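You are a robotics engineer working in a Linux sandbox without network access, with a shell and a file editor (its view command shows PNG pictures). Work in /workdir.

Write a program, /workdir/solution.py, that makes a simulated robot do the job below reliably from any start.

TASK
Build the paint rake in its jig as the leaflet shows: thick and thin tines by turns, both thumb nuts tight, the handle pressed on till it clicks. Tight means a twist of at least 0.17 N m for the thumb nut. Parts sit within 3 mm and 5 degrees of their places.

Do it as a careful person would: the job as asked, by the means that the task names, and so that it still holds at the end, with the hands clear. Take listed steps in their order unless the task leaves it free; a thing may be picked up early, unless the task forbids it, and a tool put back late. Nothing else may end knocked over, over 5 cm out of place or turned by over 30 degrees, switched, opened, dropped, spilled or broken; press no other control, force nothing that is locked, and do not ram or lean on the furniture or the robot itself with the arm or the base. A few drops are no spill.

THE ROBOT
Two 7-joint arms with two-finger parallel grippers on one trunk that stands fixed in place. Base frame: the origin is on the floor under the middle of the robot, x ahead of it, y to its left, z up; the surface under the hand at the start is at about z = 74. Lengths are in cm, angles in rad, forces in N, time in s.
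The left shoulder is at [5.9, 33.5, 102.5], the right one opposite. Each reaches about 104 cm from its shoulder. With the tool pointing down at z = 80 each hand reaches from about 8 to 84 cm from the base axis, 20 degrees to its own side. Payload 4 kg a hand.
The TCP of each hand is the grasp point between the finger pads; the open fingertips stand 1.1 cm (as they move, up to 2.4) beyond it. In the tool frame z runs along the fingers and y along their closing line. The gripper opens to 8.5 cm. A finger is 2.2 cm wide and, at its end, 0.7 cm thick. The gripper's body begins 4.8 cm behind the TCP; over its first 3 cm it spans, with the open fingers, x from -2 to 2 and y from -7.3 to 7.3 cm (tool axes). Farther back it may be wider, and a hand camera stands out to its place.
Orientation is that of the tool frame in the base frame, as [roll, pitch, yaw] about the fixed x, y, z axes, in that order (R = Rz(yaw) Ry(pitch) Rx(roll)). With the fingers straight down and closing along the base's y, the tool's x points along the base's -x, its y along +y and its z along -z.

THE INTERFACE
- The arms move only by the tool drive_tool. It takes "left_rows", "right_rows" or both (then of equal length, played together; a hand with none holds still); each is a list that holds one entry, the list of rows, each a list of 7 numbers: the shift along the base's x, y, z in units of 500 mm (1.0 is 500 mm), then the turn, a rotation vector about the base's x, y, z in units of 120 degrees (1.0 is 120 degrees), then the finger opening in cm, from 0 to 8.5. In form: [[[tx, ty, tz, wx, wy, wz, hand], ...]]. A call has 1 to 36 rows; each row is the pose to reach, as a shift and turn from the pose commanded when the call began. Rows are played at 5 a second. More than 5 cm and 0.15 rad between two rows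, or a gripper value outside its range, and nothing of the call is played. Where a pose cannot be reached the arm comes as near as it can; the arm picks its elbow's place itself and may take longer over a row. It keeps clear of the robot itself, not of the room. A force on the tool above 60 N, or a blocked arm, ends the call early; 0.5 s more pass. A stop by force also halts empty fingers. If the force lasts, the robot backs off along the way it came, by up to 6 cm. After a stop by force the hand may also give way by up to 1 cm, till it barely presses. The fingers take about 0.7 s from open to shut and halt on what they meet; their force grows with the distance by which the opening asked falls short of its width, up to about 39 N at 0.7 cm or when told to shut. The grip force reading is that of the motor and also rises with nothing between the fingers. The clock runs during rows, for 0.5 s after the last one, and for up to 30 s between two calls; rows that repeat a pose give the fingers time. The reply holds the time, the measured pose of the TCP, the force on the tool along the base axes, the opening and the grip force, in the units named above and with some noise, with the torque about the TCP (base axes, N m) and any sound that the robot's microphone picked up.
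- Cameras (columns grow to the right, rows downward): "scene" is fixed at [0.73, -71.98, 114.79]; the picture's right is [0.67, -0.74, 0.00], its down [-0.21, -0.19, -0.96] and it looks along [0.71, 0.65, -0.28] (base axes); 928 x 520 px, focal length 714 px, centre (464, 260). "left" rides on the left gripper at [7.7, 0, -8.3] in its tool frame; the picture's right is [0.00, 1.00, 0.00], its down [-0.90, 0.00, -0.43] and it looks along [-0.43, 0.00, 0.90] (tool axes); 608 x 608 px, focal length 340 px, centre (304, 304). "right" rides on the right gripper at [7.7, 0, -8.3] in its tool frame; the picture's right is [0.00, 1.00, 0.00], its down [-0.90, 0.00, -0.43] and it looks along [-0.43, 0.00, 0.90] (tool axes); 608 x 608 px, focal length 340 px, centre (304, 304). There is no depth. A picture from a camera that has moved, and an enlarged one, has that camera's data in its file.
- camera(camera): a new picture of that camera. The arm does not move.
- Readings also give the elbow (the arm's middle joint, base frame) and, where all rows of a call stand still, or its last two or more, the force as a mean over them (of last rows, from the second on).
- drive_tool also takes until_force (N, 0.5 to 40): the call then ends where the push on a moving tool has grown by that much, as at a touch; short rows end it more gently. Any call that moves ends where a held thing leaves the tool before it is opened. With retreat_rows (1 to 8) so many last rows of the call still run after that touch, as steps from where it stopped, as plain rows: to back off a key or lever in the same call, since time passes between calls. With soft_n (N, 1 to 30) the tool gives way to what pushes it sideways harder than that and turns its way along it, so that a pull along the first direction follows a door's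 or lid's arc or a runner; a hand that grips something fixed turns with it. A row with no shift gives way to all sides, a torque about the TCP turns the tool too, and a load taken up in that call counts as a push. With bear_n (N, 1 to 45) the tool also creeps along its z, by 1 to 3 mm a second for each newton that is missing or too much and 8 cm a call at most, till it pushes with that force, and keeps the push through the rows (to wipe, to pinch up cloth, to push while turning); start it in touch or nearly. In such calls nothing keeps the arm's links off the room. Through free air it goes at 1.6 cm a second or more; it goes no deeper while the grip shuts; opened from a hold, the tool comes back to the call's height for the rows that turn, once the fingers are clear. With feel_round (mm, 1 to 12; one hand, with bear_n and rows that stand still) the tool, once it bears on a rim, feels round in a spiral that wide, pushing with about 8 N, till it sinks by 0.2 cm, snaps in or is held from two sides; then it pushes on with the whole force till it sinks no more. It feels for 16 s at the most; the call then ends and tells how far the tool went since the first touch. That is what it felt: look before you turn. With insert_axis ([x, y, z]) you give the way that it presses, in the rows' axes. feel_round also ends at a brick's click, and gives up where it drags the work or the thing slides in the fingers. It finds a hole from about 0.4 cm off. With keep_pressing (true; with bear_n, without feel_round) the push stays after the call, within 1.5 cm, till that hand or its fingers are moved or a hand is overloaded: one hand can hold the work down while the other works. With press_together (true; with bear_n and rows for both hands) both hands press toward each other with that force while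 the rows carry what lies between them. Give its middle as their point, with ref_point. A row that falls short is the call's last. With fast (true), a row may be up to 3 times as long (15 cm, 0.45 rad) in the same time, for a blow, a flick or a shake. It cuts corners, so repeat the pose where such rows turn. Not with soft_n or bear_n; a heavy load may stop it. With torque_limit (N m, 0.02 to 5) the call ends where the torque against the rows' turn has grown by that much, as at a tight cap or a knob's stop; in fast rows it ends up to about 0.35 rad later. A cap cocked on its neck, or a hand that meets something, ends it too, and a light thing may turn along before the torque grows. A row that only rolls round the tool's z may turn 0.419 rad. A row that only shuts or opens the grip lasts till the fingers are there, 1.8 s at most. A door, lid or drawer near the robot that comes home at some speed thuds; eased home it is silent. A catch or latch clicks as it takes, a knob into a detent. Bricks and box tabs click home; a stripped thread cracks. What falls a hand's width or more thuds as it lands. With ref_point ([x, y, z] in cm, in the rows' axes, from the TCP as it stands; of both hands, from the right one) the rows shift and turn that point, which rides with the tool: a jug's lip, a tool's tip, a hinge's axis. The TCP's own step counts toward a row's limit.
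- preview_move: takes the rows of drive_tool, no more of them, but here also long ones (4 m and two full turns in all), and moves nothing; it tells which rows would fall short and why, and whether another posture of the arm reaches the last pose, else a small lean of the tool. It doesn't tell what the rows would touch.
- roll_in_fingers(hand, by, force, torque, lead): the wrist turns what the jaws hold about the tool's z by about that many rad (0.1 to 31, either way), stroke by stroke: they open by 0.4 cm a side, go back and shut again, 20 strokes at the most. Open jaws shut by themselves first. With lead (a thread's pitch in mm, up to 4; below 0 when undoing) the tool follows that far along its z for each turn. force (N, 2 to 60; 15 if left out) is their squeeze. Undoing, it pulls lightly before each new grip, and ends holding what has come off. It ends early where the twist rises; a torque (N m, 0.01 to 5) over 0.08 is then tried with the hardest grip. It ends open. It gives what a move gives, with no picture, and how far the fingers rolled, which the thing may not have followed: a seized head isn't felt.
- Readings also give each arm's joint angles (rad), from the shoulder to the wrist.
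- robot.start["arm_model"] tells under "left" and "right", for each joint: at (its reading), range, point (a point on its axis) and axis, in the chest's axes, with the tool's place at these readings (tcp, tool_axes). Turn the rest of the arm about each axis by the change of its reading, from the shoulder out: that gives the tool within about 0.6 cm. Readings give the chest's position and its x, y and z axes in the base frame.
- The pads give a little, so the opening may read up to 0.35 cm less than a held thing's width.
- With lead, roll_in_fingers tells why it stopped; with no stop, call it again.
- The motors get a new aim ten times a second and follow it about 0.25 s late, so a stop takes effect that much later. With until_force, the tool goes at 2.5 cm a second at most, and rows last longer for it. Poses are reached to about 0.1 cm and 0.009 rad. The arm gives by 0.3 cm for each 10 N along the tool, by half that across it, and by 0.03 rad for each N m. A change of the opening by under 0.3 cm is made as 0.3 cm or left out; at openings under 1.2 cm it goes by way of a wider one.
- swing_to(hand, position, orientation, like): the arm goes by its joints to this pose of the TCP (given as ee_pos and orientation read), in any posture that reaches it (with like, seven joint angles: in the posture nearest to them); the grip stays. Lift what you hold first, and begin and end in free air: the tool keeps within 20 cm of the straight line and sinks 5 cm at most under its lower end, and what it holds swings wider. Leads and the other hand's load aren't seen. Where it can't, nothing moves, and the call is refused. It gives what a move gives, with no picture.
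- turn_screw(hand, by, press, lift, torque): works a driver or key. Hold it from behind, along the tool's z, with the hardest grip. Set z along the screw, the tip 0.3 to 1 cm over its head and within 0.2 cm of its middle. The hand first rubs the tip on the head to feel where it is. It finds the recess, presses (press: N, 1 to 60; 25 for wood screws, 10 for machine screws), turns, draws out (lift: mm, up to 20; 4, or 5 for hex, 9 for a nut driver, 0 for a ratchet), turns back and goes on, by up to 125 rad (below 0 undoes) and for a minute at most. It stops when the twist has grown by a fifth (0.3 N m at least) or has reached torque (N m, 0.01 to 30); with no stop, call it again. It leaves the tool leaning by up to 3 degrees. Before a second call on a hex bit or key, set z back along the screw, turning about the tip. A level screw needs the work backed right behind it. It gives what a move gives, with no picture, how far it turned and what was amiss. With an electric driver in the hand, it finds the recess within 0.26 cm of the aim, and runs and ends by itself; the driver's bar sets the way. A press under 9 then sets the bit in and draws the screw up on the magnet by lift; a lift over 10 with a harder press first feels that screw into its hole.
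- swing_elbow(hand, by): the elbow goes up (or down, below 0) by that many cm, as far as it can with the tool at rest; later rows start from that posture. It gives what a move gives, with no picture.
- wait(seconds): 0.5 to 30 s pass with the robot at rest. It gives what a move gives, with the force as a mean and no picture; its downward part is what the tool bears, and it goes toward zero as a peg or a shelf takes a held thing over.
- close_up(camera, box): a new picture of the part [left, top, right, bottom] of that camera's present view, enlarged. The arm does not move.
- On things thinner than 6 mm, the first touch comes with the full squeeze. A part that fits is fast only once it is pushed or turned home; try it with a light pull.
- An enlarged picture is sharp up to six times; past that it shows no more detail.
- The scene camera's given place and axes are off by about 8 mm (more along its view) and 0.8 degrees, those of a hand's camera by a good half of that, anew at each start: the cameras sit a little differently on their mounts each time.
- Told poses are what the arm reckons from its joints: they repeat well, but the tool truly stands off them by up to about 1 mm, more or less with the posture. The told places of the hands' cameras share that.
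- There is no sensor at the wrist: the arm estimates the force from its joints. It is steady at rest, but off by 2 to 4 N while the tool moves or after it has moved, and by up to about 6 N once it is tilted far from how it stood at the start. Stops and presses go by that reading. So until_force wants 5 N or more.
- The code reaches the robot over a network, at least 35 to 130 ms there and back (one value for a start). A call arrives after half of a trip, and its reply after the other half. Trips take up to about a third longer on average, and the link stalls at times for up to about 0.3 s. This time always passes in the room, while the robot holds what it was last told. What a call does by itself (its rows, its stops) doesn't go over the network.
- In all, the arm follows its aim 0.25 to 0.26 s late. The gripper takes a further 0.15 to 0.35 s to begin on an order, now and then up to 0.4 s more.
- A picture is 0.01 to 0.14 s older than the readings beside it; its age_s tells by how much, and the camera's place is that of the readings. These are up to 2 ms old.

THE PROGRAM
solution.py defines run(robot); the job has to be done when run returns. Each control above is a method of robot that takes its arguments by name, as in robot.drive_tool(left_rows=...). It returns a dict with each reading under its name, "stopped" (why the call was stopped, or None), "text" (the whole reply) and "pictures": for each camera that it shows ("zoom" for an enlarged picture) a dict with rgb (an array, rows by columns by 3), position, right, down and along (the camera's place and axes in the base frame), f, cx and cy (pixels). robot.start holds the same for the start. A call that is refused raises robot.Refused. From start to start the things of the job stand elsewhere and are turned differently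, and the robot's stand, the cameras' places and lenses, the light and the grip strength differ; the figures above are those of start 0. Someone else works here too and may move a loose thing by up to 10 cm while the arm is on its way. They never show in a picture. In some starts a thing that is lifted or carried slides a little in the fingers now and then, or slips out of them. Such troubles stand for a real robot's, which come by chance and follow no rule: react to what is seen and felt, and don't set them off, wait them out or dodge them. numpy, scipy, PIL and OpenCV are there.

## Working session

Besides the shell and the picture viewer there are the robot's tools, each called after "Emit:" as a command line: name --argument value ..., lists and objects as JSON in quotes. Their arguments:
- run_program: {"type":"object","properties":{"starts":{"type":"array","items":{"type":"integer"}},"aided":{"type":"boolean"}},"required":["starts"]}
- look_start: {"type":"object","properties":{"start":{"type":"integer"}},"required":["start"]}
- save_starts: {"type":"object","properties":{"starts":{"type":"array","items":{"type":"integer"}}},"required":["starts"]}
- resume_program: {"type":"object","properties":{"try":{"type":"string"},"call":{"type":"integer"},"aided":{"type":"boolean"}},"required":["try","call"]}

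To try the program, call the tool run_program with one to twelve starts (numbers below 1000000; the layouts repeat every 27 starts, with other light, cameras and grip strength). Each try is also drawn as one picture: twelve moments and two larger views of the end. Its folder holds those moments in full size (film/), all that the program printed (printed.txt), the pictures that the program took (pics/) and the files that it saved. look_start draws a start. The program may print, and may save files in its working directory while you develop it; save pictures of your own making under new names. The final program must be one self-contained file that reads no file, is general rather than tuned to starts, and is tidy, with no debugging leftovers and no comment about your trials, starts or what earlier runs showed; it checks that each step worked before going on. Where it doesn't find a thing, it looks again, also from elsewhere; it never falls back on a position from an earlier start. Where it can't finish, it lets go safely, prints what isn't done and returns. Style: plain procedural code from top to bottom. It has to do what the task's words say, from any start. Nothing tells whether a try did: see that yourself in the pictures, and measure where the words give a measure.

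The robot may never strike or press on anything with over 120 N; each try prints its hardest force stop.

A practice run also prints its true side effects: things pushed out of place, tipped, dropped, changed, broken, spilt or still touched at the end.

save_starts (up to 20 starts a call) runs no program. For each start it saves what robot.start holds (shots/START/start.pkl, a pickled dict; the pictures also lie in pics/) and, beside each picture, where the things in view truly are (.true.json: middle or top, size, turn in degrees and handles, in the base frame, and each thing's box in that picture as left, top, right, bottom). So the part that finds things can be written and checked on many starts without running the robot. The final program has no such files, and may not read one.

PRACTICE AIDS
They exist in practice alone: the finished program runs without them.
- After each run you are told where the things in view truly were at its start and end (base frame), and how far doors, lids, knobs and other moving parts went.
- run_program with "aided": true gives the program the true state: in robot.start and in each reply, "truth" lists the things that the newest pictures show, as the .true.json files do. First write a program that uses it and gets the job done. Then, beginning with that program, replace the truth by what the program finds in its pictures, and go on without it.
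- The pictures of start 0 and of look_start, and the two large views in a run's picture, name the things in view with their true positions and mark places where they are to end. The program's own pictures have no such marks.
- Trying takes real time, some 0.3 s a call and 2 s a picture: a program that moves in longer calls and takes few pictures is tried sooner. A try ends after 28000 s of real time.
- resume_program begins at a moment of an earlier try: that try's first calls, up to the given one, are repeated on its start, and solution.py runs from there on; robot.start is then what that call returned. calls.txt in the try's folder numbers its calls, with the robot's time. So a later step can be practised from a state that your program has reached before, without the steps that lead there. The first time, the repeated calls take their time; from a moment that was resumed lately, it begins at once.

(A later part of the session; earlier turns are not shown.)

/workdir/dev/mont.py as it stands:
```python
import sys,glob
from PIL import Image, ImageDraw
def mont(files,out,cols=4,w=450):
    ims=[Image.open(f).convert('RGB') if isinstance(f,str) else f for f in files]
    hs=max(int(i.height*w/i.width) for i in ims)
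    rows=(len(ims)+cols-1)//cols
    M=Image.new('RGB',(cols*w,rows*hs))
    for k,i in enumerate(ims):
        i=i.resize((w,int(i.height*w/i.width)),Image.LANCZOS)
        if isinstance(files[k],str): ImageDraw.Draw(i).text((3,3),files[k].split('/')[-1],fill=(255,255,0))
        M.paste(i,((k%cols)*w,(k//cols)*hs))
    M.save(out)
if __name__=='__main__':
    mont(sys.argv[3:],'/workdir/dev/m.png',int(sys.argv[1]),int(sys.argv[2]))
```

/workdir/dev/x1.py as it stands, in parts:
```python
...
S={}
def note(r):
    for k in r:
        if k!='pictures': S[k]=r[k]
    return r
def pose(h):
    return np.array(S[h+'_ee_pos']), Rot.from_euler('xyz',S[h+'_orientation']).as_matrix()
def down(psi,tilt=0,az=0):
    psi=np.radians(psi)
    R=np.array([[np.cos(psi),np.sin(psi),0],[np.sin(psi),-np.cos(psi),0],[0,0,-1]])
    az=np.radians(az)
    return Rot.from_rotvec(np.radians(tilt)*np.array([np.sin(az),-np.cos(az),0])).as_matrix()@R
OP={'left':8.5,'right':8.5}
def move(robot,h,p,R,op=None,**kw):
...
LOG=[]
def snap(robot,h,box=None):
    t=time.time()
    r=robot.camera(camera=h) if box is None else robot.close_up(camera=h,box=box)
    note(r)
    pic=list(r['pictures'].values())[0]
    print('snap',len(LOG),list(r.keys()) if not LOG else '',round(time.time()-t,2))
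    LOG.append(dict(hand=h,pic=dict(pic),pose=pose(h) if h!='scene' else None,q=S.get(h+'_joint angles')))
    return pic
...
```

View /workdir/dev/m.png

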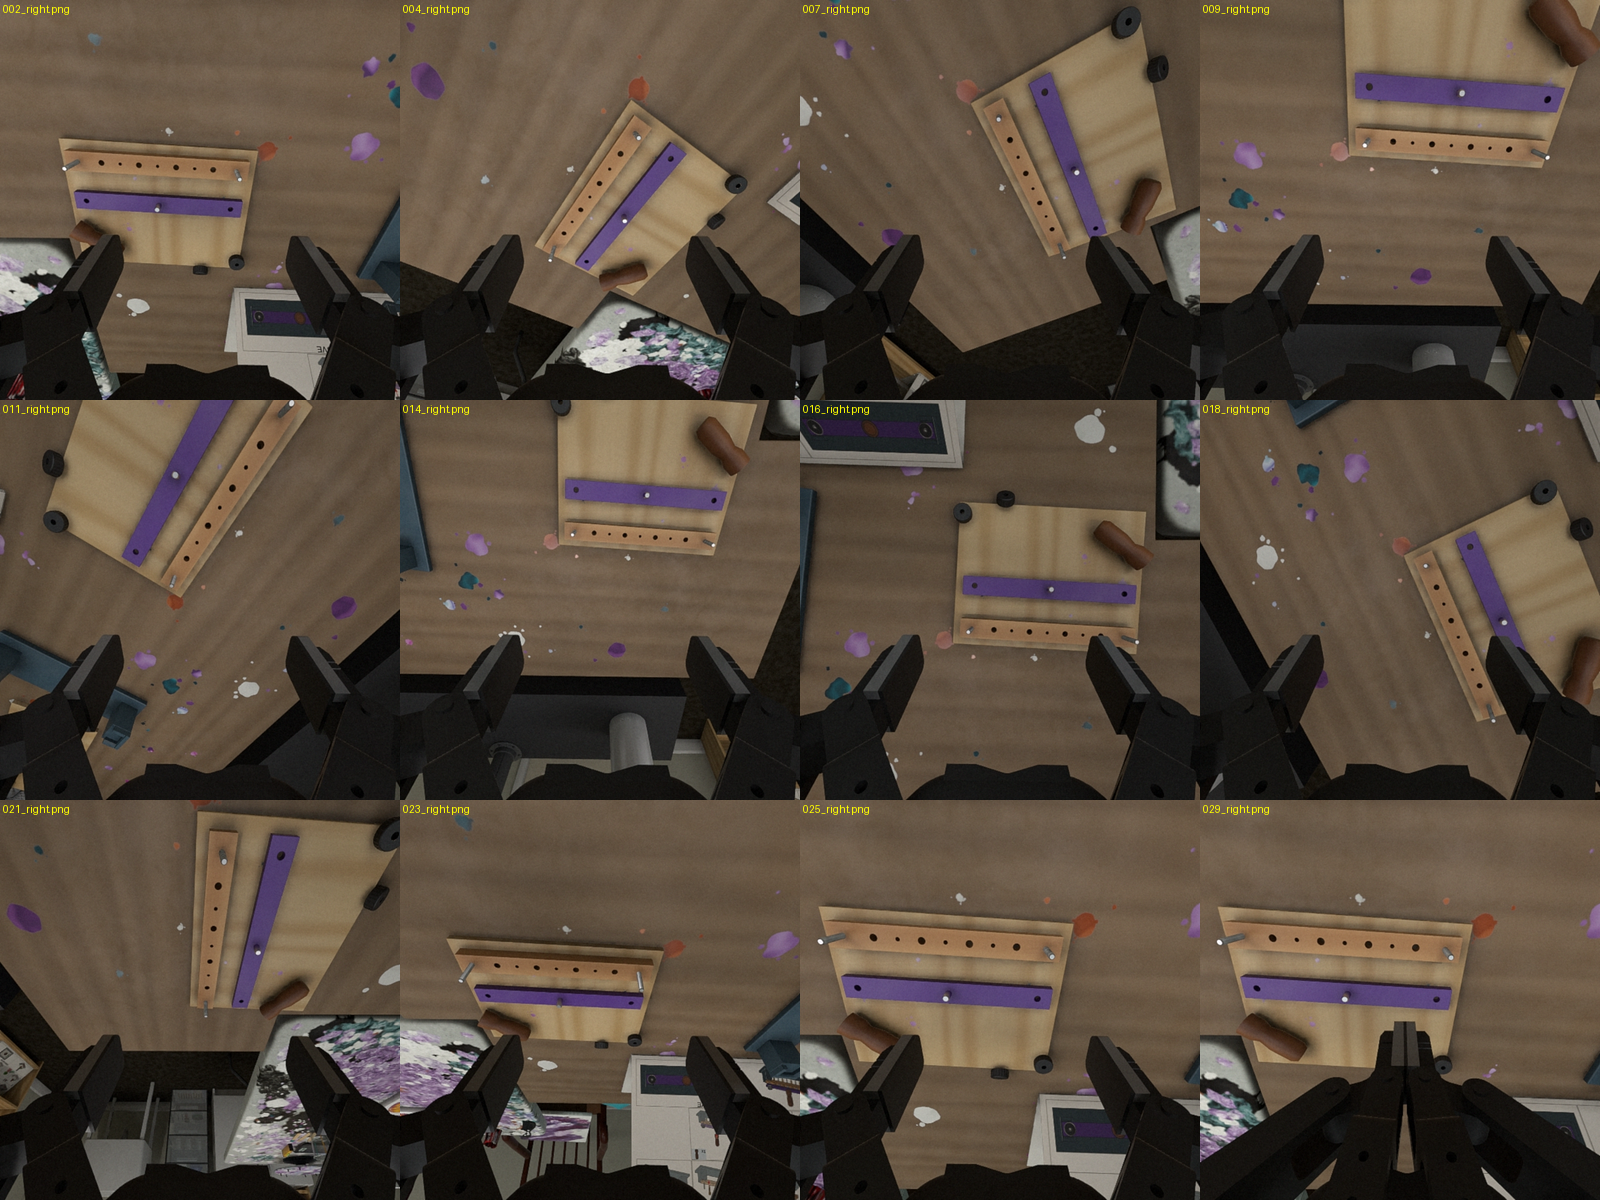

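```bash
cd /workdir; cat > dev/cal1.py <<'E'
import numpy as np, cv2, pickle, sys, time
from scipy.spatial.transform import Rotation as Rot
from scipy.optimize import least_squares
L=pickle.load(open(sys.argv[1],'rb'))
def cam(pic,x=np.zeros(8)):
    A=np.array([pic['right'],pic['down'],pic['along']]).T
    u,_,vt=np.linalg.svd(A);A=u@vt
    return dict(o=np.array(pic['position'])+A@x[:3],A=A@Rot.from_rotvec(x[3:6]).as_matrix(),f=pic['f']*(1+x[6]),c=np.array([pic['cx'],pic['cy']])-0.5,k=x[7])
def proj(c,P):
    q=(P-c['o'])@c['A']; n=q[...,:2]/q[...,2:]
    return n*(1+c['k']*(n**2).sum(-1,keepdims=True))*c['f']+c['c']
def rays(c,uv):
    n=(uv-c['c'])/c['f']; n=n/(1+c['k']*(n**2).sum(-1,keepdims=True))
    d=np.concatenate([n,np.ones(n.shape[:-1]+(1,))],-1)@c['A'].T
    return d/np.linalg.norm(d,axis=-1,keepdims=True)
def ortho(pic,c,ctr,half,s,z):
    g=np.arange(-half*s,half*s)/s
    X,Y=np.meshgrid(g+ctr[0],g+ctr[1])
    P=np.stack([X,Y,np.full_like(X,z)],-1)
    uv=proj(c,P).astype(np.float32)
    ok=(((P-c['o'])@c['A'])[...,2]>1)&(uv[...,0]>4)&(uv[...,0]<603)&(uv[...,1]>4)&(uv[...,1]<400)&~((uv[...,1]>330)&(abs(uv[...,0]-304)>90))
    return cv2.remap(pic['rgb'],uv[...,0],uv[...,1],cv2.INTER_CUBIC),ok,P
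for h,ctr in (('right',(55,-26)),('left',(55,22))):
    V=[l['pic'] for l in L if l['hand']==h][:11]
    s=12;F=[]
    sift=cv2.SIFT_create(contrastThreshold=0.02)
    t=time.time()
    for p in V:
        c=cam(p); im,ok,P=ortho(p,c,ctr,28,s,74.5)
        g=cv2.cvtColor(im,cv2.COLOR_RGB2GRAY)
        k,d=sift.detectAndCompute(g,cv2.erode(ok.astype(np.uint8),np.ones((15,15))))
        xy=np.array([q.pt for q in k])-0.25; sz=np.array([q.size for q in k])
        _,ii=np.unique(xy.round(1),axis=0,return_index=True); ii=ii[sz[ii]<14]
        k=[cv2.KeyPoint(k[i].pt[0],k[i].pt[1],k[i].size,0,k[i].response,k[i].octave) for i in ii]
        k,d=sift.compute(g,k)
        W=np.c_[xy[ii]/s-28+ctr,np.full(len(ii),74.5)]
        F.append((W,proj(c,W),d/np.linalg.norm(d,axis=1,keepdims=True)))
    M=[]
    for i in range(len(V)):
        for j in range(i):
            D=F[i][2]@F[j][2].T
            D[np.linalg.norm(F[i][0][:,None]-F[j][0][None],axis=2)>2.5]=0
            a=D.argmax(1);b=D.argmax(0)
            for m in range(len(a)):
                if b[a[m]]==m and D[m,a[m]]>0.93: M.append((i,j,*F[i][1][m],*F[j][1][a[m]],*F[i][0][m]))
    M=np.array(M);print(h,[len(f[0]) for f in F],len(M),time.time()-t)
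    I=M[:,0].astype(int);J=M[:,1].astype(int)
    def res(x,full=False,off=None):
        C=[cam(p,x) for p in V]
        o=np.array([c['o'] for c in C]); 
        if off is not None: o=o+off
        d1=np.zeros((len(M),3));d2=d1.copy()
        for k,c in enumerate(C):
            d1[I==k]=rays(c,M[I==k,2:4]);d2[J==k]=rays(c,M[J==k,4:6])
        n=np.cross(d1,d2);nn=np.linalg.norm(n,axis=1);b=o[J]-o[I]
        e=(b*n).sum(1)/nn
        if full:
            t1=(np.cross(b,d2)*n).sum(1)/nn**2
            return e,o[I]+d1*t1[:,None],nn
        return e
    for npar in (6,7,8):
        x=np.zeros(npar)
        for sc in (0.3,0.08,0.02):
            x=least_squares(lambda x:res(np.r_[x,np.zeros(8-npar)]),x,loss='cauchy',f_scale=sc,x_scale=[1,1,1,.02,.02,.02,.02,.02][:npar]).x
        X=np.r_[x,np.zeros(8-npar)]
        e,P,nn=res(X,True)
        g=(abs(e)<0.05)&(nn>0.25)
        hh,ed=np.histogram(P[g,2],np.arange(73,78,0.05))
        print(npar,x.round(4),'med',np.median(abs(e)).round(4),'z modes',[(round(ed[i]+.025,2),int(hh[i])) for i in np.argsort(-hh)[:6]])
    n=len(V)
    r=least_squares(lambda y:np.r_[res(np.r_[y[:6],0,0],off=y[6:].reshape(n,3)),y[6:]*0.1],np.r_[x[:6],np.zeros(3*n)],loss='cauchy',f_scale=0.02)
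    print(r.x[:6].round(4),np.median(abs(r.fun[:len(M)])));print(r.x[6:].reshape(n,3).round(3).T)
E
python3 dev/cal1.py runs/004_start0/log.pkl
```

```text
right [325, 411, 324, 264, 260, 407, 463, 287, 383, 381, 255] 2758 2.5981128215789795
6 [-0.1504  0.3663  0.3174 -0.0012 -0.0088 -0.0046] med 0.0821 z modes [(np.float64(76.32), 81), (np.float64(74.07), 72), (np.float64(76.37), 53), (np.float64(74.12), 38), (np.float64(74.02), 30), (np.float64(76.27), 27)]
7 [-0.1491  0.3707  0.2813 -0.0011 -0.0089 -0.0046  0.0013] med 0.0822 z modes [(np.float64(76.32), 76), (np.float64(74.07), 63), (np.float64(76.37), 62), (np.float64(74.12), 48), (np.float64(74.02), 30), (np.float64(76.27), 30)]
8 [-0.1542  0.383   0.2164 -0.0008 -0.0087 -0.0046  0.0031  0.0019] med 0.0815 z modes [(np.float64(76.37), 73), (np.float64(76.32), 69), (np.float64(74.07), 58), (np.float64(74.12), 50), (np.float64(74.02), 33), (np.float64(76.27), 28)]
[ 3.50000e-03  3.28620e+00  1.09194e+01 -2.89000e-02  2.91400e-01
 -1.12250e+00] 4.592791904700622e-06
[[ 1.400e-02 -4.200e-02  3.900e-02  1.000e-02  7.000e-03 -1.300e-02
  -3.145e+00  1.000e-01 -9.900e-02  6.056e+00 -3.980e+00]
 [-2.200e-02 -9.000e-03  5.400e-02 -6.900e-02  5.700e-02  4.300e-02
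  -3.700e-02 -1.500e-02 -3.500e-02 -1.300e-02  4.700e-02]
 [ 5.700e-02  7.000e-03 -5.600e-02  4.500e-02 -4.000e-03 -7.990e+00
  -2.500e-02 -3.000e-03 -3.700e-02  3.040e+00  5.083e+00]]
left [381, 337, 326, 304, 296, 573, 570, 376, 390, 418, 221] 2684 2.4609129428863525
6 [-7.45e-02  9.69e-02  3.77e-01 -3.00e-04 -5.20e-03  9.00e-04] med 0.1743 z modes [(np.float64(74.02), 46), (np.float64(73.97), 30), (np.float64(74.07), 23), (np.float64(73.92), 21), (np.float64(74.82), 18), (np.float64(74.87), 16)]
7 [-7.67e-02  9.88e-02  3.58e-01 -3.00e-04 -5.20e-03  9.00e-04  8.00e-04] med 0.1742 z modes [(np.float64(74.02), 45), (np.float64(74.07), 27), (np.float64(73.97), 24), (np.float64(73.92), 19), (np.float64(74.82), 18), (np.float64(74.12), 16)]
8 [-0.0802  0.0696  0.4689 -0.0009 -0.0051  0.0008 -0.0019 -0.0032] med 0.1756 z modes [(np.float64(74.02), 38), (np.float64(73.97), 31), (np.float64(73.92), 24), (np.float64(74.07), 19), (np.float64(74.82), 19), (np.float64(74.87), 14)]
[ 9.50000e-03  3.37940e+00  1.07978e+01 -1.99000e-02 -4.55700e-01
  9.13000e-01] 4.149423692626445e-06
[[ 4.300e-02  2.000e-03 -3.000e-02  1.300e-02 -2.500e-02  1.200e-02
  -3.025e+00 -5.000e-02  5.300e-02  6.019e+00 -4.051e+00]
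 [-3.000e-02 -1.000e-02 -7.100e-02  6.700e-02 -9.300e-02  4.600e-02
   5.300e-02 -3.400e-02 -4.600e-02  1.100e-01  1.900e-02]
 [ 1.400e-02  2.100e-02 -4.100e-02 -1.000e-03  6.000e-03 -8.034e+00
   1.000e-02 -3.400e-02  7.000e-03  3.008e+00  4.987e+00]]
```

```bash
cd /workdir; cat > dev/cal2.py <<'E'
import numpy as np, cv2, pickle, sys, time
from scipy.spatial.transform import Rotation as Rot
from scipy.optimize import least_squares
exec(open('dev/cal1.py').read().split("for h,ctr")[0])
def free(uv): return (uv[...,0]>3)&(uv[...,0]<604)&(uv[...,1]>3)&(uv[...,1]<400)&~((uv[...,1]>325)&(abs(uv[...,0]-304)>90))
def patch(g,c,P,n,st):
    a=np.arange(-n,n+1)*st
    X,Y=np.meshgrid(a+P[0],a+P[1]); Q=np.stack([X,Y,np.full_like(X,P[2])],-1)
    uv=proj(c,Q).astype(np.float32)
    return cv2.remap(g,uv[...,0],uv[...,1],cv2.INTER_CUBIC,borderMode=cv2.BORDER_REPLICATE)
def tri(o,d,w):
    M=(np.eye(3)-d[...,:,None]*d[...,None,:])*w[...,None,None]
    return np.linalg.solve(M.sum(1),(M@o[...,None]).sum(1))[...,0]
for h,ctr in (('right',(55,-26)),('left',(55,22))):
    V=[l['pic'] for l in L if l['hand']==h][:11]
    t=time.time()
    G=[cv2.GaussianBlur(p['rgb'].astype(np.float32),(0,0),0.7) for p in V]
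    pts=[]
    for k in (0,5,6):
        c=cam(V[k]); im,ok,P=ortho(V[k],c,ctr,28,10,74.3)
        g=cv2.GaussianBlur(cv2.cvtColor(im,cv2.COLOR_RGB2GRAY).astype(np.float32),(0,0),1.2)
        for u,v in cv2.goodFeaturesToTrack(g,60,0.02,12,mask=cv2.erode(ok.astype(np.uint8),np.ones((21,21))),blockSize=9)[:,0].astype(int):
            if all(np.linalg.norm(P[v,u]-q[0])>1 for q in pts): pts.append([P[v,u].copy(),k])
    x=np.zeros(8)
    for it,(rad,thr) in enumerate(((20,0.85),(5,0.95),(3,0.96))):
        C=[cam(p,x) for p in V]; st=0.07; n=11
        UV=np.zeros((len(pts),len(V),2)); W=np.zeros((len(pts),len(V)))
        for i,(P,k0) in enumerate(pts):
            T=patch(G[k0],C[k0],P,n,st); T-=T.mean((0,1))
            for k,c in enumerate(C):
                if (P-c['o'])@c['A'][:,2]<5 or not free(proj(c,P)): continue
                m=cv2.matchTemplate(patch(G[k],c,P,n+rad,st),T,cv2.TM_CCOEFF_NORMED)
                v,u=np.unravel_index(m.argmax(),m.shape)
                if m[v,u]<thr or min(u,v)==0 or max(u,v)==2*rad: continue
                q=m[v-1:v+2,u-1:u+2].astype(float)
                gr=np.array([q[1,2]-q[1,0],q[2,1]-q[0,1]])/2
                H=np.array([[q[1,2]+q[1,0]-2*q[1,1],(q[2,2]+q[0,0]-q[0,2]-q[2,0])/4],[0,q[2,1]+q[0,1]-2*q[1,1]]]);H[1,0]=H[0,1]
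                if np.linalg.eigvalsh(H)[1]>-0.004: continue
                d=np.array([u,v])-rad-np.linalg.solve(H,gr)
                UV[i,k]=proj(c,P+np.r_[d*st,0]);W[i,k]=1
        keep=W.sum(1)>=4; UV=UV[keep];W=W[keep];pts=[p for p,k in zip(pts,keep) if k]
        def res(x,off=0,rot=None,full=False):
            C=[cam(p,x) for p in V]
            if rot is not None:
                for c,r in zip(C,rot): c['A']=Rot.from_rotvec(r).as_matrix()@c['A']
            o=np.array([c['o'] for c in C])+off
            d=np.stack([rays(c,UV[:,k]) for k,c in enumerate(C)],1)
            P=tri(o,d,W); e=np.cross(P[:,None]-o,d)*(W>0)[...,None]
            return (e,P) if full else e[W>0].ravel()
        for sc in (0.2,0.05,0.03):
            x[:6]=least_squares(lambda y:res(np.r_[y,0,0]),x[:6],loss='cauchy',f_scale=sc,x_scale=[1,1,1,.02,.02,.02]).x
            e,P=res(x,full=True); W=np.where(W>0,1/(1+(np.linalg.norm(e,axis=2)/(3*sc))**2),0)
        for p,q in zip(pts,P): p[0]=q
        print(h,it,len(pts),int((W>0).sum()),x.round(4),np.median(np.linalg.norm(e,axis=2)[W>0]).round(4),round(time.time()-t,1))
    print(np.sort(P[:,2]).round(2))
    r=least_squares(res,x,loss='cauchy',f_scale=.03);print('f,k',r.x.round(4),np.median(abs(r.fun)),np.median(abs(res(x))))
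    n=len(V)
    r=least_squares(lambda y:np.r_[res(np.r_[y[:6],0,0],off=y[6:].reshape(n,3)),y[6:]*0.2],np.r_[x[:6],np.zeros(3*n)],loss='cauchy',f_scale=0.02)
    print(r.x[:6].round(4),np.median(abs(r.fun[:-3*n])));print(r.x[6:].reshape(n,3).round(3).T)
    r=least_squares(lambda y:np.r_[res(y[:8],off=y[8:].reshape(n,3)),y[8:]*0.2],np.r_[x,np.zeros(3*n)],loss='cauchy',f_scale=0.02)
    print(r.x[:8].round(4),np.median(abs(r.fun[:-3*n])))
E
python3 dev/cal2.py runs/004_start0/log.pkl
```

```text
right 0 52 378 [-0.1571  0.3534  0.3158 -0.0017 -0.0087 -0.0046  0.      0.    ] 0.0176 1.2
right 1 40 287 [-0.1515  0.352   0.3121 -0.0018 -0.0089 -0.0045  0.      0.    ] 0.0167 1.6
right 2 37 264 [-0.1544  0.354   0.3127 -0.0017 -0.0088 -0.0044  0.      0.    ] 0.0158 1.9
[73.96 74.06 74.07 74.07 74.08 74.08 74.09 74.09 74.11 74.11 74.95 74.95
 74.96 75.06 75.07 75.09 75.11 75.13 75.34 75.36 75.68 75.7  75.74 75.84
 75.85 75.92 75.93 75.94 76.33 76.33 76.34 76.34 76.34 76.34 76.34 76.35
 77.37]
f,k [-0.1539  0.3587  0.2581 -0.0016 -0.0088 -0.0044  0.0018  0.0006] 0.006270330803868518 0.0059682107262081785
[-0.1118  0.3727  0.3406 -0.0014 -0.0101 -0.0045] 0.0028755707275154307
[[-0.005 -0.01   0.021  0.     0.013 -0.004 -0.007  0.013 -0.006  0.004
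  -0.018]
 [ 0.02  -0.002 -0.015  0.015  0.006 -0.015  0.009  0.003 -0.007  0.01
  -0.025]
 [ 0.019  0.013 -0.001 -0.011 -0.018 -0.048 -0.03   0.009 -0.002  0.013
   0.061]]
[-0.1106  0.3715  0.3851 -0.0013 -0.0101 -0.0044 -0.0015 -0.0008] 0.002856531931040074
left 0 32 188 [-3.840e-02  1.152e-01  3.490e-01 -2.000e-04 -6.300e-03  7.000e-04
  0.000e+00  0.000e+00] 0.019 1.3
left 1 19 116 [-0.0539  0.0984  0.3574 -0.0006 -0.0058  0.0008  0.      0.    ] 0.0162 1.5
left 2 18 109 [-0.0395  0.0852  0.3563 -0.0009 -0.0061  0.0005  0.      0.    ] 0.0166 1.7
[73.95 73.99 74.03 74.03 74.04 74.04 74.04 74.04 74.06 74.8  74.87 74.88
 74.88 74.9  75.02 75.26 80.42 80.55]
f,k [-0.0376  0.0887  0.2866 -0.0009 -0.0061  0.0005  0.0021  0.0012] 0.006958233636375155 0.007119568477707006
[-0.0568  0.0557  0.3621 -0.002  -0.0051 -0.0019] 0.003342132901879319
[[ 0.02  -0.005 -0.009 -0.002 -0.009  0.016 -0.001 -0.018  0.023  0.002
  -0.016]
 [ 0.001 -0.013 -0.022  0.002 -0.014 -0.002  0.042 -0.006 -0.009  0.035
  -0.005]
 [ 0.01  -0.008 -0.01   0.016 -0.005 -0.01  -0.01   0.022 -0.034  0.008
   0.019]]
[-0.0516  0.0649  0.3138 -0.0018 -0.0054 -0.0014  0.0013  0.0014] 0.003126224442295822
```

```bash
cd /workdir; python3 - <<'E'
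s=open('dev/x1.py').read().split('def run(robot)')[0]
s+='''
def raw(robot,h,d,w=(0,0,0),n=1,hold=0,**kw):
    p0,R0=pose(h);d=np.array(d,float);w=np.array(w,float)
    rows=[[*(d*min(i+1,n)/n/50),*(w*min(i+1,n)/n/np.radians(120)),OP[h]] for i in range(n+hold)]
    r=note(robot.drive_tool(**{h+'_rows':[rows]},**kw))
    p1,R1=pose(h)
    print('cmd',d,w,'got',np.round(p1-p0,2),np.round(Rot.from_matrix(R1@R0.T).as_rotvec(),4),p1,S[h+'_orientation'],S[h+'_ft_force'],r['stopped'])
    return r
def zoom(robot,h,P,half):
    p,R=pose(h); o=p+R@[7.7,0,-8.3]; A=R@np.array([[0,1,0],[-.903,0,-.43],[-.43,0,.903]]).T
    q=(np.array(P)-o)@A; uv=q[:2]/q[2]*340+304; r=max(half/q[2]*340,50)
    uv=np.clip(uv,r,608-r)
    return snap(robot,h,[int(uv[0]-r),int(uv[1]-r),int(uv[0]+r),int(uv[1]+r)])
'''
open('dev/x0.py','w').write(s)
s+='''
def run(robot):
    note(robot.start)
    h='right'
    move(robot,h,[55,-25,90],down(180))
    for k in range(3): raw(robot,h,[0,0,0])
    for k in range(5): raw(robot,h,[0.03,0,0])
    for k in range(5): raw(robot,h,[-0.03,0,0])
    for k in range(3): raw(robot,h,[0,0.1,0])
    for k in range(3): raw(robot,h,[0,-0.1,0],hold=3)
    for k in range(4): raw(robot,h,[0,0,-0.5])
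    raw(robot,h,[0,0,2])
    for k in range(4): raw(robot,h,[0,0,0],[0,0,0.003])
    for k in range(4): raw(robot,h,[0,0,0],[0,0,-0.003])
    for k in range(3): raw(robot,h,[0,0,0],[0.003,0,0])
    raw(robot,h,[0,0,-5],n=10)
    raw(robot,h,[0,0,5],n=2)
    print(note(robot.wait(seconds=1))['right_ee_pos'])
    for p,psi in (([56,-30,84],180),([58,-30,84],90),([56,-30,84],0)):
        move(robot,h,p,down(psi)); snap(robot,h)
        zoom(robot,h,[53.7,-23,77],3.5);zoom(robot,h,[53.3,-31.8,77],3.5);zoom(robot,h,[59.1,-32.2,76.5],2);zoom(robot,h,[59.6,-22,76],2.5)
    move(robot,h,[62,-30,86],down(0,20,0)); snap(robot,h)
    zoom(robot,h,[69.7,-20.4,75.5],2);zoom(robot,h,[71.7,-26.3,75.2],2);zoom(robot,h,[65.2,-41.7,76.3],5)
    move(robot,h,[66,-30,86],down(90)); snap(robot,h)
    zoom(robot,h,[69.7,-20.4,75.5],2);zoom(robot,h,[71.7,-26.3,75.2],2);zoom(robot,h,[65.2,-41.7,76.3],5)
    move(robot,h,[50,-30,95],down(90))
    h='left'
    for p,psi in (([56,6,88],180),([56,6,88],270),([54,6,88],330)):
        move(robot,h,p,down(psi)); snap(robot,h)
        zoom(robot,h,[49.5,7.7,79.5],3.5);zoom(robot,h,[71.5,5,79.5],3.5)
    move(robot,h,[58,26,86],down(270)); snap(robot,h); zoom(robot,h,[60,25,79.5],5)
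    pickle.dump(LOG,open('log.pkl','wb'))
'''
open('solution.py','w').write(s)
E
```

```text
(no output)
```

Emit:
run_program --starts '[0]'

```text
start 0: the program ran to its end; ended at 66 s after 83 calls; force stops 0; side effects: none; picture: runs/005_start0/film.png
truly, at the start (base frame, cm): rake jig middle [60.5, 6.4, 77.3], turned 173.0 degrees; rake spine middle [53.3, -31.8, 77.1], turned -93.0 degrees; thick tine middle [57.5, 21.4, 77.6], turned -90.0 degrees; thin tine middle [62.5, 34.6, 77.6], turned -90.0 degrees; thick tine middle [57.5, 34.6, 77.6], turned -90.0 degrees; thin tine middle [62.5, 25.8, 77.6], turned -90.0 degrees; thick tine middle [62.5, 30.2, 77.6], turned -90.0 degrees; thin tine middle [57.5, 25.8, 77.6], turned -90.0 degrees; thick tine middle [57.5, 30.2, 77.6], turned -90.0 degrees; clamp bar middle [59.1, -32.2, 76.1], turned -93.0 degrees; thumb nut middle [69.7, -20.4, 75.5], turned -20.0 degrees; thumb nut middle [71.7, -26.3, 75.2], turned -156.0 degrees; rake handle middle [65.2, -41.7, 76.3], turned 52.0 degrees; parts board middle [60.5, 28.0, 76.5], turned -90.0 degrees; parts board middle [60.8, -32.3, 74.4], turned -93.0 degrees; paint-stained t-shirt middle [66.0, 53.5, 79.4], its own corners (two of the hem, then the upper outer ends) [[68.1, 62.9, 74.2], [67.7, 59.2, 74.1], [58.2, 63.3, 76.1], [64.4, 63.0, 74.2]], the middle of its top edge [66.2, 48.6, 83.9], 12% lying open
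truly, at the end (base frame, cm): rake jig middle [60.5, 6.4, 77.3], turned 173.0 degrees; rake spine middle [53.3, -31.8, 77.1], turned -93.0 degrees; thick tine middle [57.5, 21.4, 77.6], turned -90.0 degrees; thin tine middle [62.5, 34.6, 77.6], turned -90.0 degrees; thick tine middle [57.5, 34.6, 77.6], turned -90.0 degrees; thin tine middle [62.5, 25.8, 77.6], turned -90.0 degrees; thick tine middle [62.5, 30.2, 77.6], turned -90.0 degrees; thin tine middle [57.5, 25.8, 77.6], turned -90.0 degrees; thick tine middle [57.5, 30.2, 77.6], turned -90.0 degrees; clamp bar middle [59.1, -32.2, 76.1], turned -93.0 degrees; thumb nut middle [69.7, -20.4, 75.5], turned -20.0 degrees; thumb nut middle [71.7, -26.3, 75.2], turned -156.0 degrees; rake handle middle [65.2, -41.7, 76.3], turned 52.0 degrees; parts board middle [60.5, 28.0, 76.5], turned -90.0 degrees; parts board middle [60.8, -32.3, 74.4], turned -93.0 degrees; paint-stained t-shirt middle [66.0, 53.5, 79.4], its own corners (two of the hem, then the upper outer ends) [[68.1, 62.9, 74.2], [67.7, 59.2, 74.1], [58.2, 63.3, 76.1], [64.4, 63.0, 74.2]], the middle of its top edge [66.2, 48.6, 83.9], 12% lying open
7  89.98] [3.142, 0.0, 3.14] [-1.1, -0.2, -0.2] None
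cmd [0. 0. 0.] [0.003 0.    0.   ] got [0.   0.   0.01] [0. 0. 0.] [ 54.99 -24.97  89.99] [3.142, 0.0, 3.14] [-1.2, -0.3, -0.2] None
cmd [0. 0. 0.] [0.003 0.    0.   ] got [0. 0. 0.] [0. 0. 0.] [ 54.99 -24.97  89.99] [3.142, 0.0, 3.14] [-1.1, -0.3, -0.1] None
cmd [0. 0. 0.] [0.003 0.    0.   ] got [-0.01 -0.03 -0.01] [ 0.013 -0.     0.   ] [ 54.98 -25.    89.98] [3.129, 0.0, 3.14] [-0.1, 0.2, -0.1] None
cmd [ 0.  0. -5.] [0. 0. 0.] got [ 0.02  0.01 -5.03] [0. 0. 0.] [ 55.   -24.99  84.95] [3.129, 0.0, 3.14] [-1.1, 0.4, 0.8] None
cmd [0. 0. 5.] [0. 0. 0.] got [-0.03 -0.03  5.07] [-0.    -0.002  0.   ] [ 54.97 -25.02  90.02] [3.129, 0.002, 3.14] [-0.3, 0.0, -0.1] None
[54.97, -25.0, 89.98]
right err [ 0.02 -0.01  0.03] [ 0.0016 -0.     -0.0004] None [] 0.39 [-0.48, 0.915, -0.983, 1.581, 0.827, 1.107, 2.428] 39.5
snap 0 ['stopped', 'text', 'taken', 'pictures'] 0.47
snap 1  0.38
snap 2  0.35
snap 3  0.36
snap 4  0.32
right err [0.06 0.01 0.04] [-0.      0.0056  0.0032] None [] 0.73 [-0.293, 0.808, -0.614, 1.503, 0.517, 1.002, 1.114] 43.3
snap 5  0.42
snap 6  0.36
snap 7  0.43
snap 8  0.36
snap 9  0.67
right err [ 0.   -0.02 -0.11] [ 0.0004 -0.003   0.    ] None [] 0.77 [-0.061, 0.684, -0.19, 1.606, 0.159, 0.862, -0.188] 47.1
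snap 10  0.43
snap 11  0.36
snap 12  0.36
snap 13  0.34
snap 14  0.35
right err [ 0.04 -0.01  0.02] [-0.0015  0.0021 -0.0035] None [] 0.33 [-0.019, 0.597, -0.124, 1.765, 0.227, 0.445, -0.264] 49.1
snap 15  0.45
snap 16  0.34
snap 17  0.33
snap 18  0.36
right err [-0.15  0.07  0.04] [-0.      0.0016  0.0052] None [] 0.8 [-0.232, 0.937, -0.632, 1.147, 0.531, 1.215, 1.199] 52.7
snap 19  0.42
snap 20  0.41
snap 21  0.35
snap 22  0.36
right err [-0.01 -0.08  0.06] [-0.     -0.0036 -0.0018] None [] 0.47 [-0.447, 0.522, -0.773, 1.653, 0.396, 1.126, 1.138] 55.0
left err [ 0.    0.02 -0.05] [0.0016 0.002  0.0006] None [] 0.58 [0.216, 0.829, -0.553, 1.269, 0.436, 1.164, 2.347] 56.8
snap 23  0.42
snap 24  0.36
snap 25  0.38
left err [-0.01 -0.11  0.07] [ 0.003  -0.0004  0.0058] None [] 1.01 [0.403, 0.766, -0.178, 1.274, 0.141, 1.115, 0.972] 60.3
snap 26  0.54
snap 27  0.36
snap 28  0.38
left err [-0.01  0.09 -0.03] [ 0.0004 -0.0025 -0.0064] None [] 0.54 [0.567, 0.712, 0.103, 1.37, -0.075, 1.061, 0.079] 63.1
snap 29  0.42
snap 30  0.42
snap 31  0.43
left err [-0.03  0.05  0.  ] [-0.002  -0.0016 -0.0022] None [] 0.61 [0.019, 0.698, -0.187, 1.492, 0.145, 0.962, 1.326] 65.9
snap 32  0.49
snap 33  0.36
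```

```bash
cd /workdir; d=$(ls -d runs/* | tail -1); grep -v '^snap' $d/printed.txt | head -36 | cut -c1-220; python3 dev/mont.py 5 380 $(ls $d/pics/*zoom.png | head -25)
```

```text
right err [ 0.    0.03 -0.03] [-0.0004  0.002   0.0006] None [] 0.39 [-0.401, 0.829, -1.038, 1.525, 0.742, 1.222, 2.384] 1.4
cmd [0. 0. 0.] [0. 0. 0.] got [ 0.   -0.06  0.04] [-0.     -0.002  -0.0022] [ 55.   -25.03  90.01] [3.142, 0.0, 3.14] [-1.2, -0.6, -0.3] None
cmd [0. 0. 0.] [0. 0. 0.] got [0.   0.01 0.  ] [0. 0. 0.] [ 55.   -25.02  90.01] [3.142, 0.0, 3.14] [-1.4, -0.3, -0.4] None
cmd [0. 0. 0.] [0. 0. 0.] got [0. 0. 0.] [0. 0. 0.] [ 55.   -25.02  90.01] [3.142, 0.0, 3.14] [-1.4, -0.3, -0.4] None
cmd [0.03 0.   0.  ] [0. 0. 0.] got [0.07 0.07 0.01] [0. 0. 0.] [ 55.07 -24.95  90.02] [3.142, 0.0, 3.14] [-0.5, 0.2, -1.3] None
cmd [0.03 0.   0.  ] [0. 0. 0.] got [-0.01  0.   -0.02] [0. 0. 0.] [ 55.06 -24.95  90.  ] [3.142, 0.0, 3.14] [-0.4, -0.1, -1.5] None
cmd [0.03 0.   0.  ] [0. 0. 0.] got [0.   0.   0.01] [0. 0. 0.] [ 55.06 -24.95  90.01] [3.142, 0.0, 3.14] [-0.6, 0.2, -1.3] None
cmd [0.03 0.   0.  ] [0. 0. 0.] got [ 0.07 -0.09  0.  ] [0. 0. 0.] [ 55.13 -25.04  90.01] [3.142, 0.0, 3.14] [-1.4, 0.8, -0.4] None
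cmd [0.03 0.   0.  ] [0. 0. 0.] got [-0.01  0.01  0.  ] [0. 0. 0.] [ 55.12 -25.03  90.01] [3.142, 0.0, 3.14] [-1.4, 0.8, -0.5] None
cmd [-0.03  0.    0.  ] [0. 0. 0.] got [0. 0. 0.] [0. 0. 0.] [ 55.12 -25.03  90.01] [3.142, 0.0, 3.14] [-1.2, 0.8, -0.4] None
cmd [-0.03  0.    0.  ] [0. 0. 0.] got [0. 0. 0.] [0. 0. 0.] [ 55.12 -25.03  90.01] [3.142, 0.0, 3.14] [-1.3, 0.8, -0.5] None
cmd [-0.03  0.    0.  ] [0. 0. 0.] got [-0.07  0.05 -0.03] [0. 0. 0.] [ 55.05 -24.98  89.98] [3.142, 0.0, 3.14] [-1.5, -0.2, 0.4] None
cmd [-0.03  0.    0.  ] [0. 0. 0.] got [ 0.04 -0.05 -0.01] [0. 0. 0.] [ 55.09 -25.03  89.97] [3.142, 0.0, 3.14] [-1.1, -0.1, 0.0] None
cmd [-0.03  0.    0.  ] [0. 0. 0.] got [-0.15  0.07  0.  ] [0. 0. 0.] [ 54.94 -24.96  89.97] [3.142, 0.0, 3.14] [-0.3, 0.8, 0.6] None
cmd [0.  0.1 0. ] [0. 0. 0.] got [0.06 0.11 0.  ] [0. 0. 0.] [ 55.   -24.85  89.97] [3.142, 0.0, 3.14] [-1.2, 0.6, 0.4] None
cmd [0.  0.1 0. ] [0. 0. 0.] got [ 0.   -0.01  0.  ] [0. 0. 0.] [ 55.   -24.86  89.97] [3.142, 0.0, 3.14] [-1.4, 0.6, 0.4] None
cmd [0.  0.1 0. ] [0. 0. 0.] got [0.02 0.17 0.  ] [0. 0. 0.] [ 55.02 -24.69  89.97] [3.142, 0.0, 3.14] [-1.7, 0.7, 0.7] None
cmd [ 0.  -0.1  0. ] [0. 0. 0.] got [ 0.01 -0.15  0.02] [0. 0. 0.] [ 55.03 -24.84  89.99] [3.142, 0.0, 3.14] [-1.6, 0.9, 1.3] None
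cmd [ 0.  -0.1  0. ] [0. 0. 0.] got [0. 0. 0.] [0. 0. 0.] [ 55.03 -24.84  89.99] [3.142, 0.0, 3.14] [-1.6, 0.8, 1.5] None
cmd [ 0.  -0.1  0. ] [0. 0. 0.] got [-0.02 -0.13  0.  ] [0. 0. 0.] [ 55.01 -24.97  89.99] [3.142, 0.0, 3.14] [-1.7, 0.9, 1.0] None
cmd [ 0.   0.  -0.5] [0. 0. 0.] got [-0.02  0.01 -0.47] [0. 0. 0.] [ 54.99 -24.96  89.52] [3.142, 0.0, 3.14] [0.1, -0.2, 1.2] None
cmd [ 0.   0.  -0.5] [0. 0. 0.] got [ 0.03  0.02 -0.6 ] [0. 0. 0.] [ 55.02 -24.94  88.92] [3.142, 0.0, 3.14] [-0.4, 0.3, 1.4] None
cmd [ 0.   0.  -0.5] [0. 0. 0.] got [-0.04 -0.08 -0.46] [ 0.     -0.      0.0022] [ 54.98 -25.02  88.46] [3.142, 0.0, -3.141] [-0.8, 0.2, 1.2] None
cmd [ 0.   0.  -0.5] [0. 0. 0.] got [ 0.04  0.   -0.51] [0. 0. 0.] [ 55.02 -25.02  87.95] [3.142, 0.0, -3.141] [0.0, 0.2, 0.5] None
cmd [0. 0. 2.] [0. 0. 0.] got [-0.02  0.03  2.08] [-0.     -0.002  -0.0022] [ 55.   -24.99  90.03] [3.142, 0.002, 3.14] [-1.2, 0.4, -0.5] None
cmd [0. 0. 0.] [0.    0.    0.003] got [ 0.    0.02 -0.04] [ 0.     0.002 -0.   ] [ 55.   -24.97  89.99] [3.142, 0.0, 3.14] [-1.1, 0.6, -0.3] None
cmd [0. 0. 0.] [0.    0.    0.003] got [ 0.   -0.01  0.  ] [-0.      0.      0.0102] [ 55.   -24.98  89.99] [3.142, 0.0, -3.133] [-1.4, 0.2, 0.7] None
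cmd [0. 0. 0.] [0.    0.    0.003] got [-0.01  0.01 -0.01] [ 0.    -0.    -0.002] [ 54.99 -24.97  89.98] [3.142, 0.0, -3.135] [-1.5, 0.2, 0.7] None
cmd [0. 0. 0.] [0.    0.    0.003] got [0.   0.   0.01] [0. 0. 0.] [ 54.99 -24.97  89.99] [3.142, 0.0, -3.135] [-1.6, 0.3, 0.7] None
cmd [0. 0. 0.] [ 0.     0.    -0.003] got [0. 0. 0.] [0. 0. 0.] [ 54.99 -24.97  89.99] [3.142, 0.0, -3.135] [-1.4, 0.3, 0.6] None
cmd [0. 0. 0.] [ 0.     0.    -0.003] got [0. 0. 0.] [0. 0. 0.] [ 54.99 -24.97  89.99] [3.142, 0.0, -3.135] [-1.3, 0.3, 0.5] None
cmd [0. 0. 0.] [ 0.     0.    -0.003] got [0. 0. 0.] [0. 0. 0.] [ 54.99 -24.97  89.99] [3.142, 0.0, -3.135] [-1.3, 0.2, 0.4] None
cmd [0. 0. 0.] [ 0.     0.    -0.003] got [ 0.    0.   -0.01] [ 0.      0.     -0.0082] [ 54.99 -24.97  89.98] [3.142, 0.0, 3.14] [-1.1, -0.2, -0.2] None
cmd [0. 0. 0.] [0.003 0.    0.   ] got [0.   0.   0.01] [0. 0. 0.] [ 54.99 -24.97  89.99] [3.142, 0.0, 3.14] [-1.2, -0.3, -0.2] None
cmd [0. 0. 0.] [0.003 0.    0.   ] got [0. 0. 0.] [0. 0. 0.] [ 54.99 -24.97  89.99] [3.142, 0.0, 3.14] [-1.1, -0.3, -0.1] None
cmd [0. 0. 0.] [0.003 0.    0.   ] got [-0.01 -0.03 -0.01] [ 0.013 -0.     0.   ] [ 54.98 -25.    89.98] [3.129, 0.0, 3.14] [-0.1, 0.2, -0.1] None
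```

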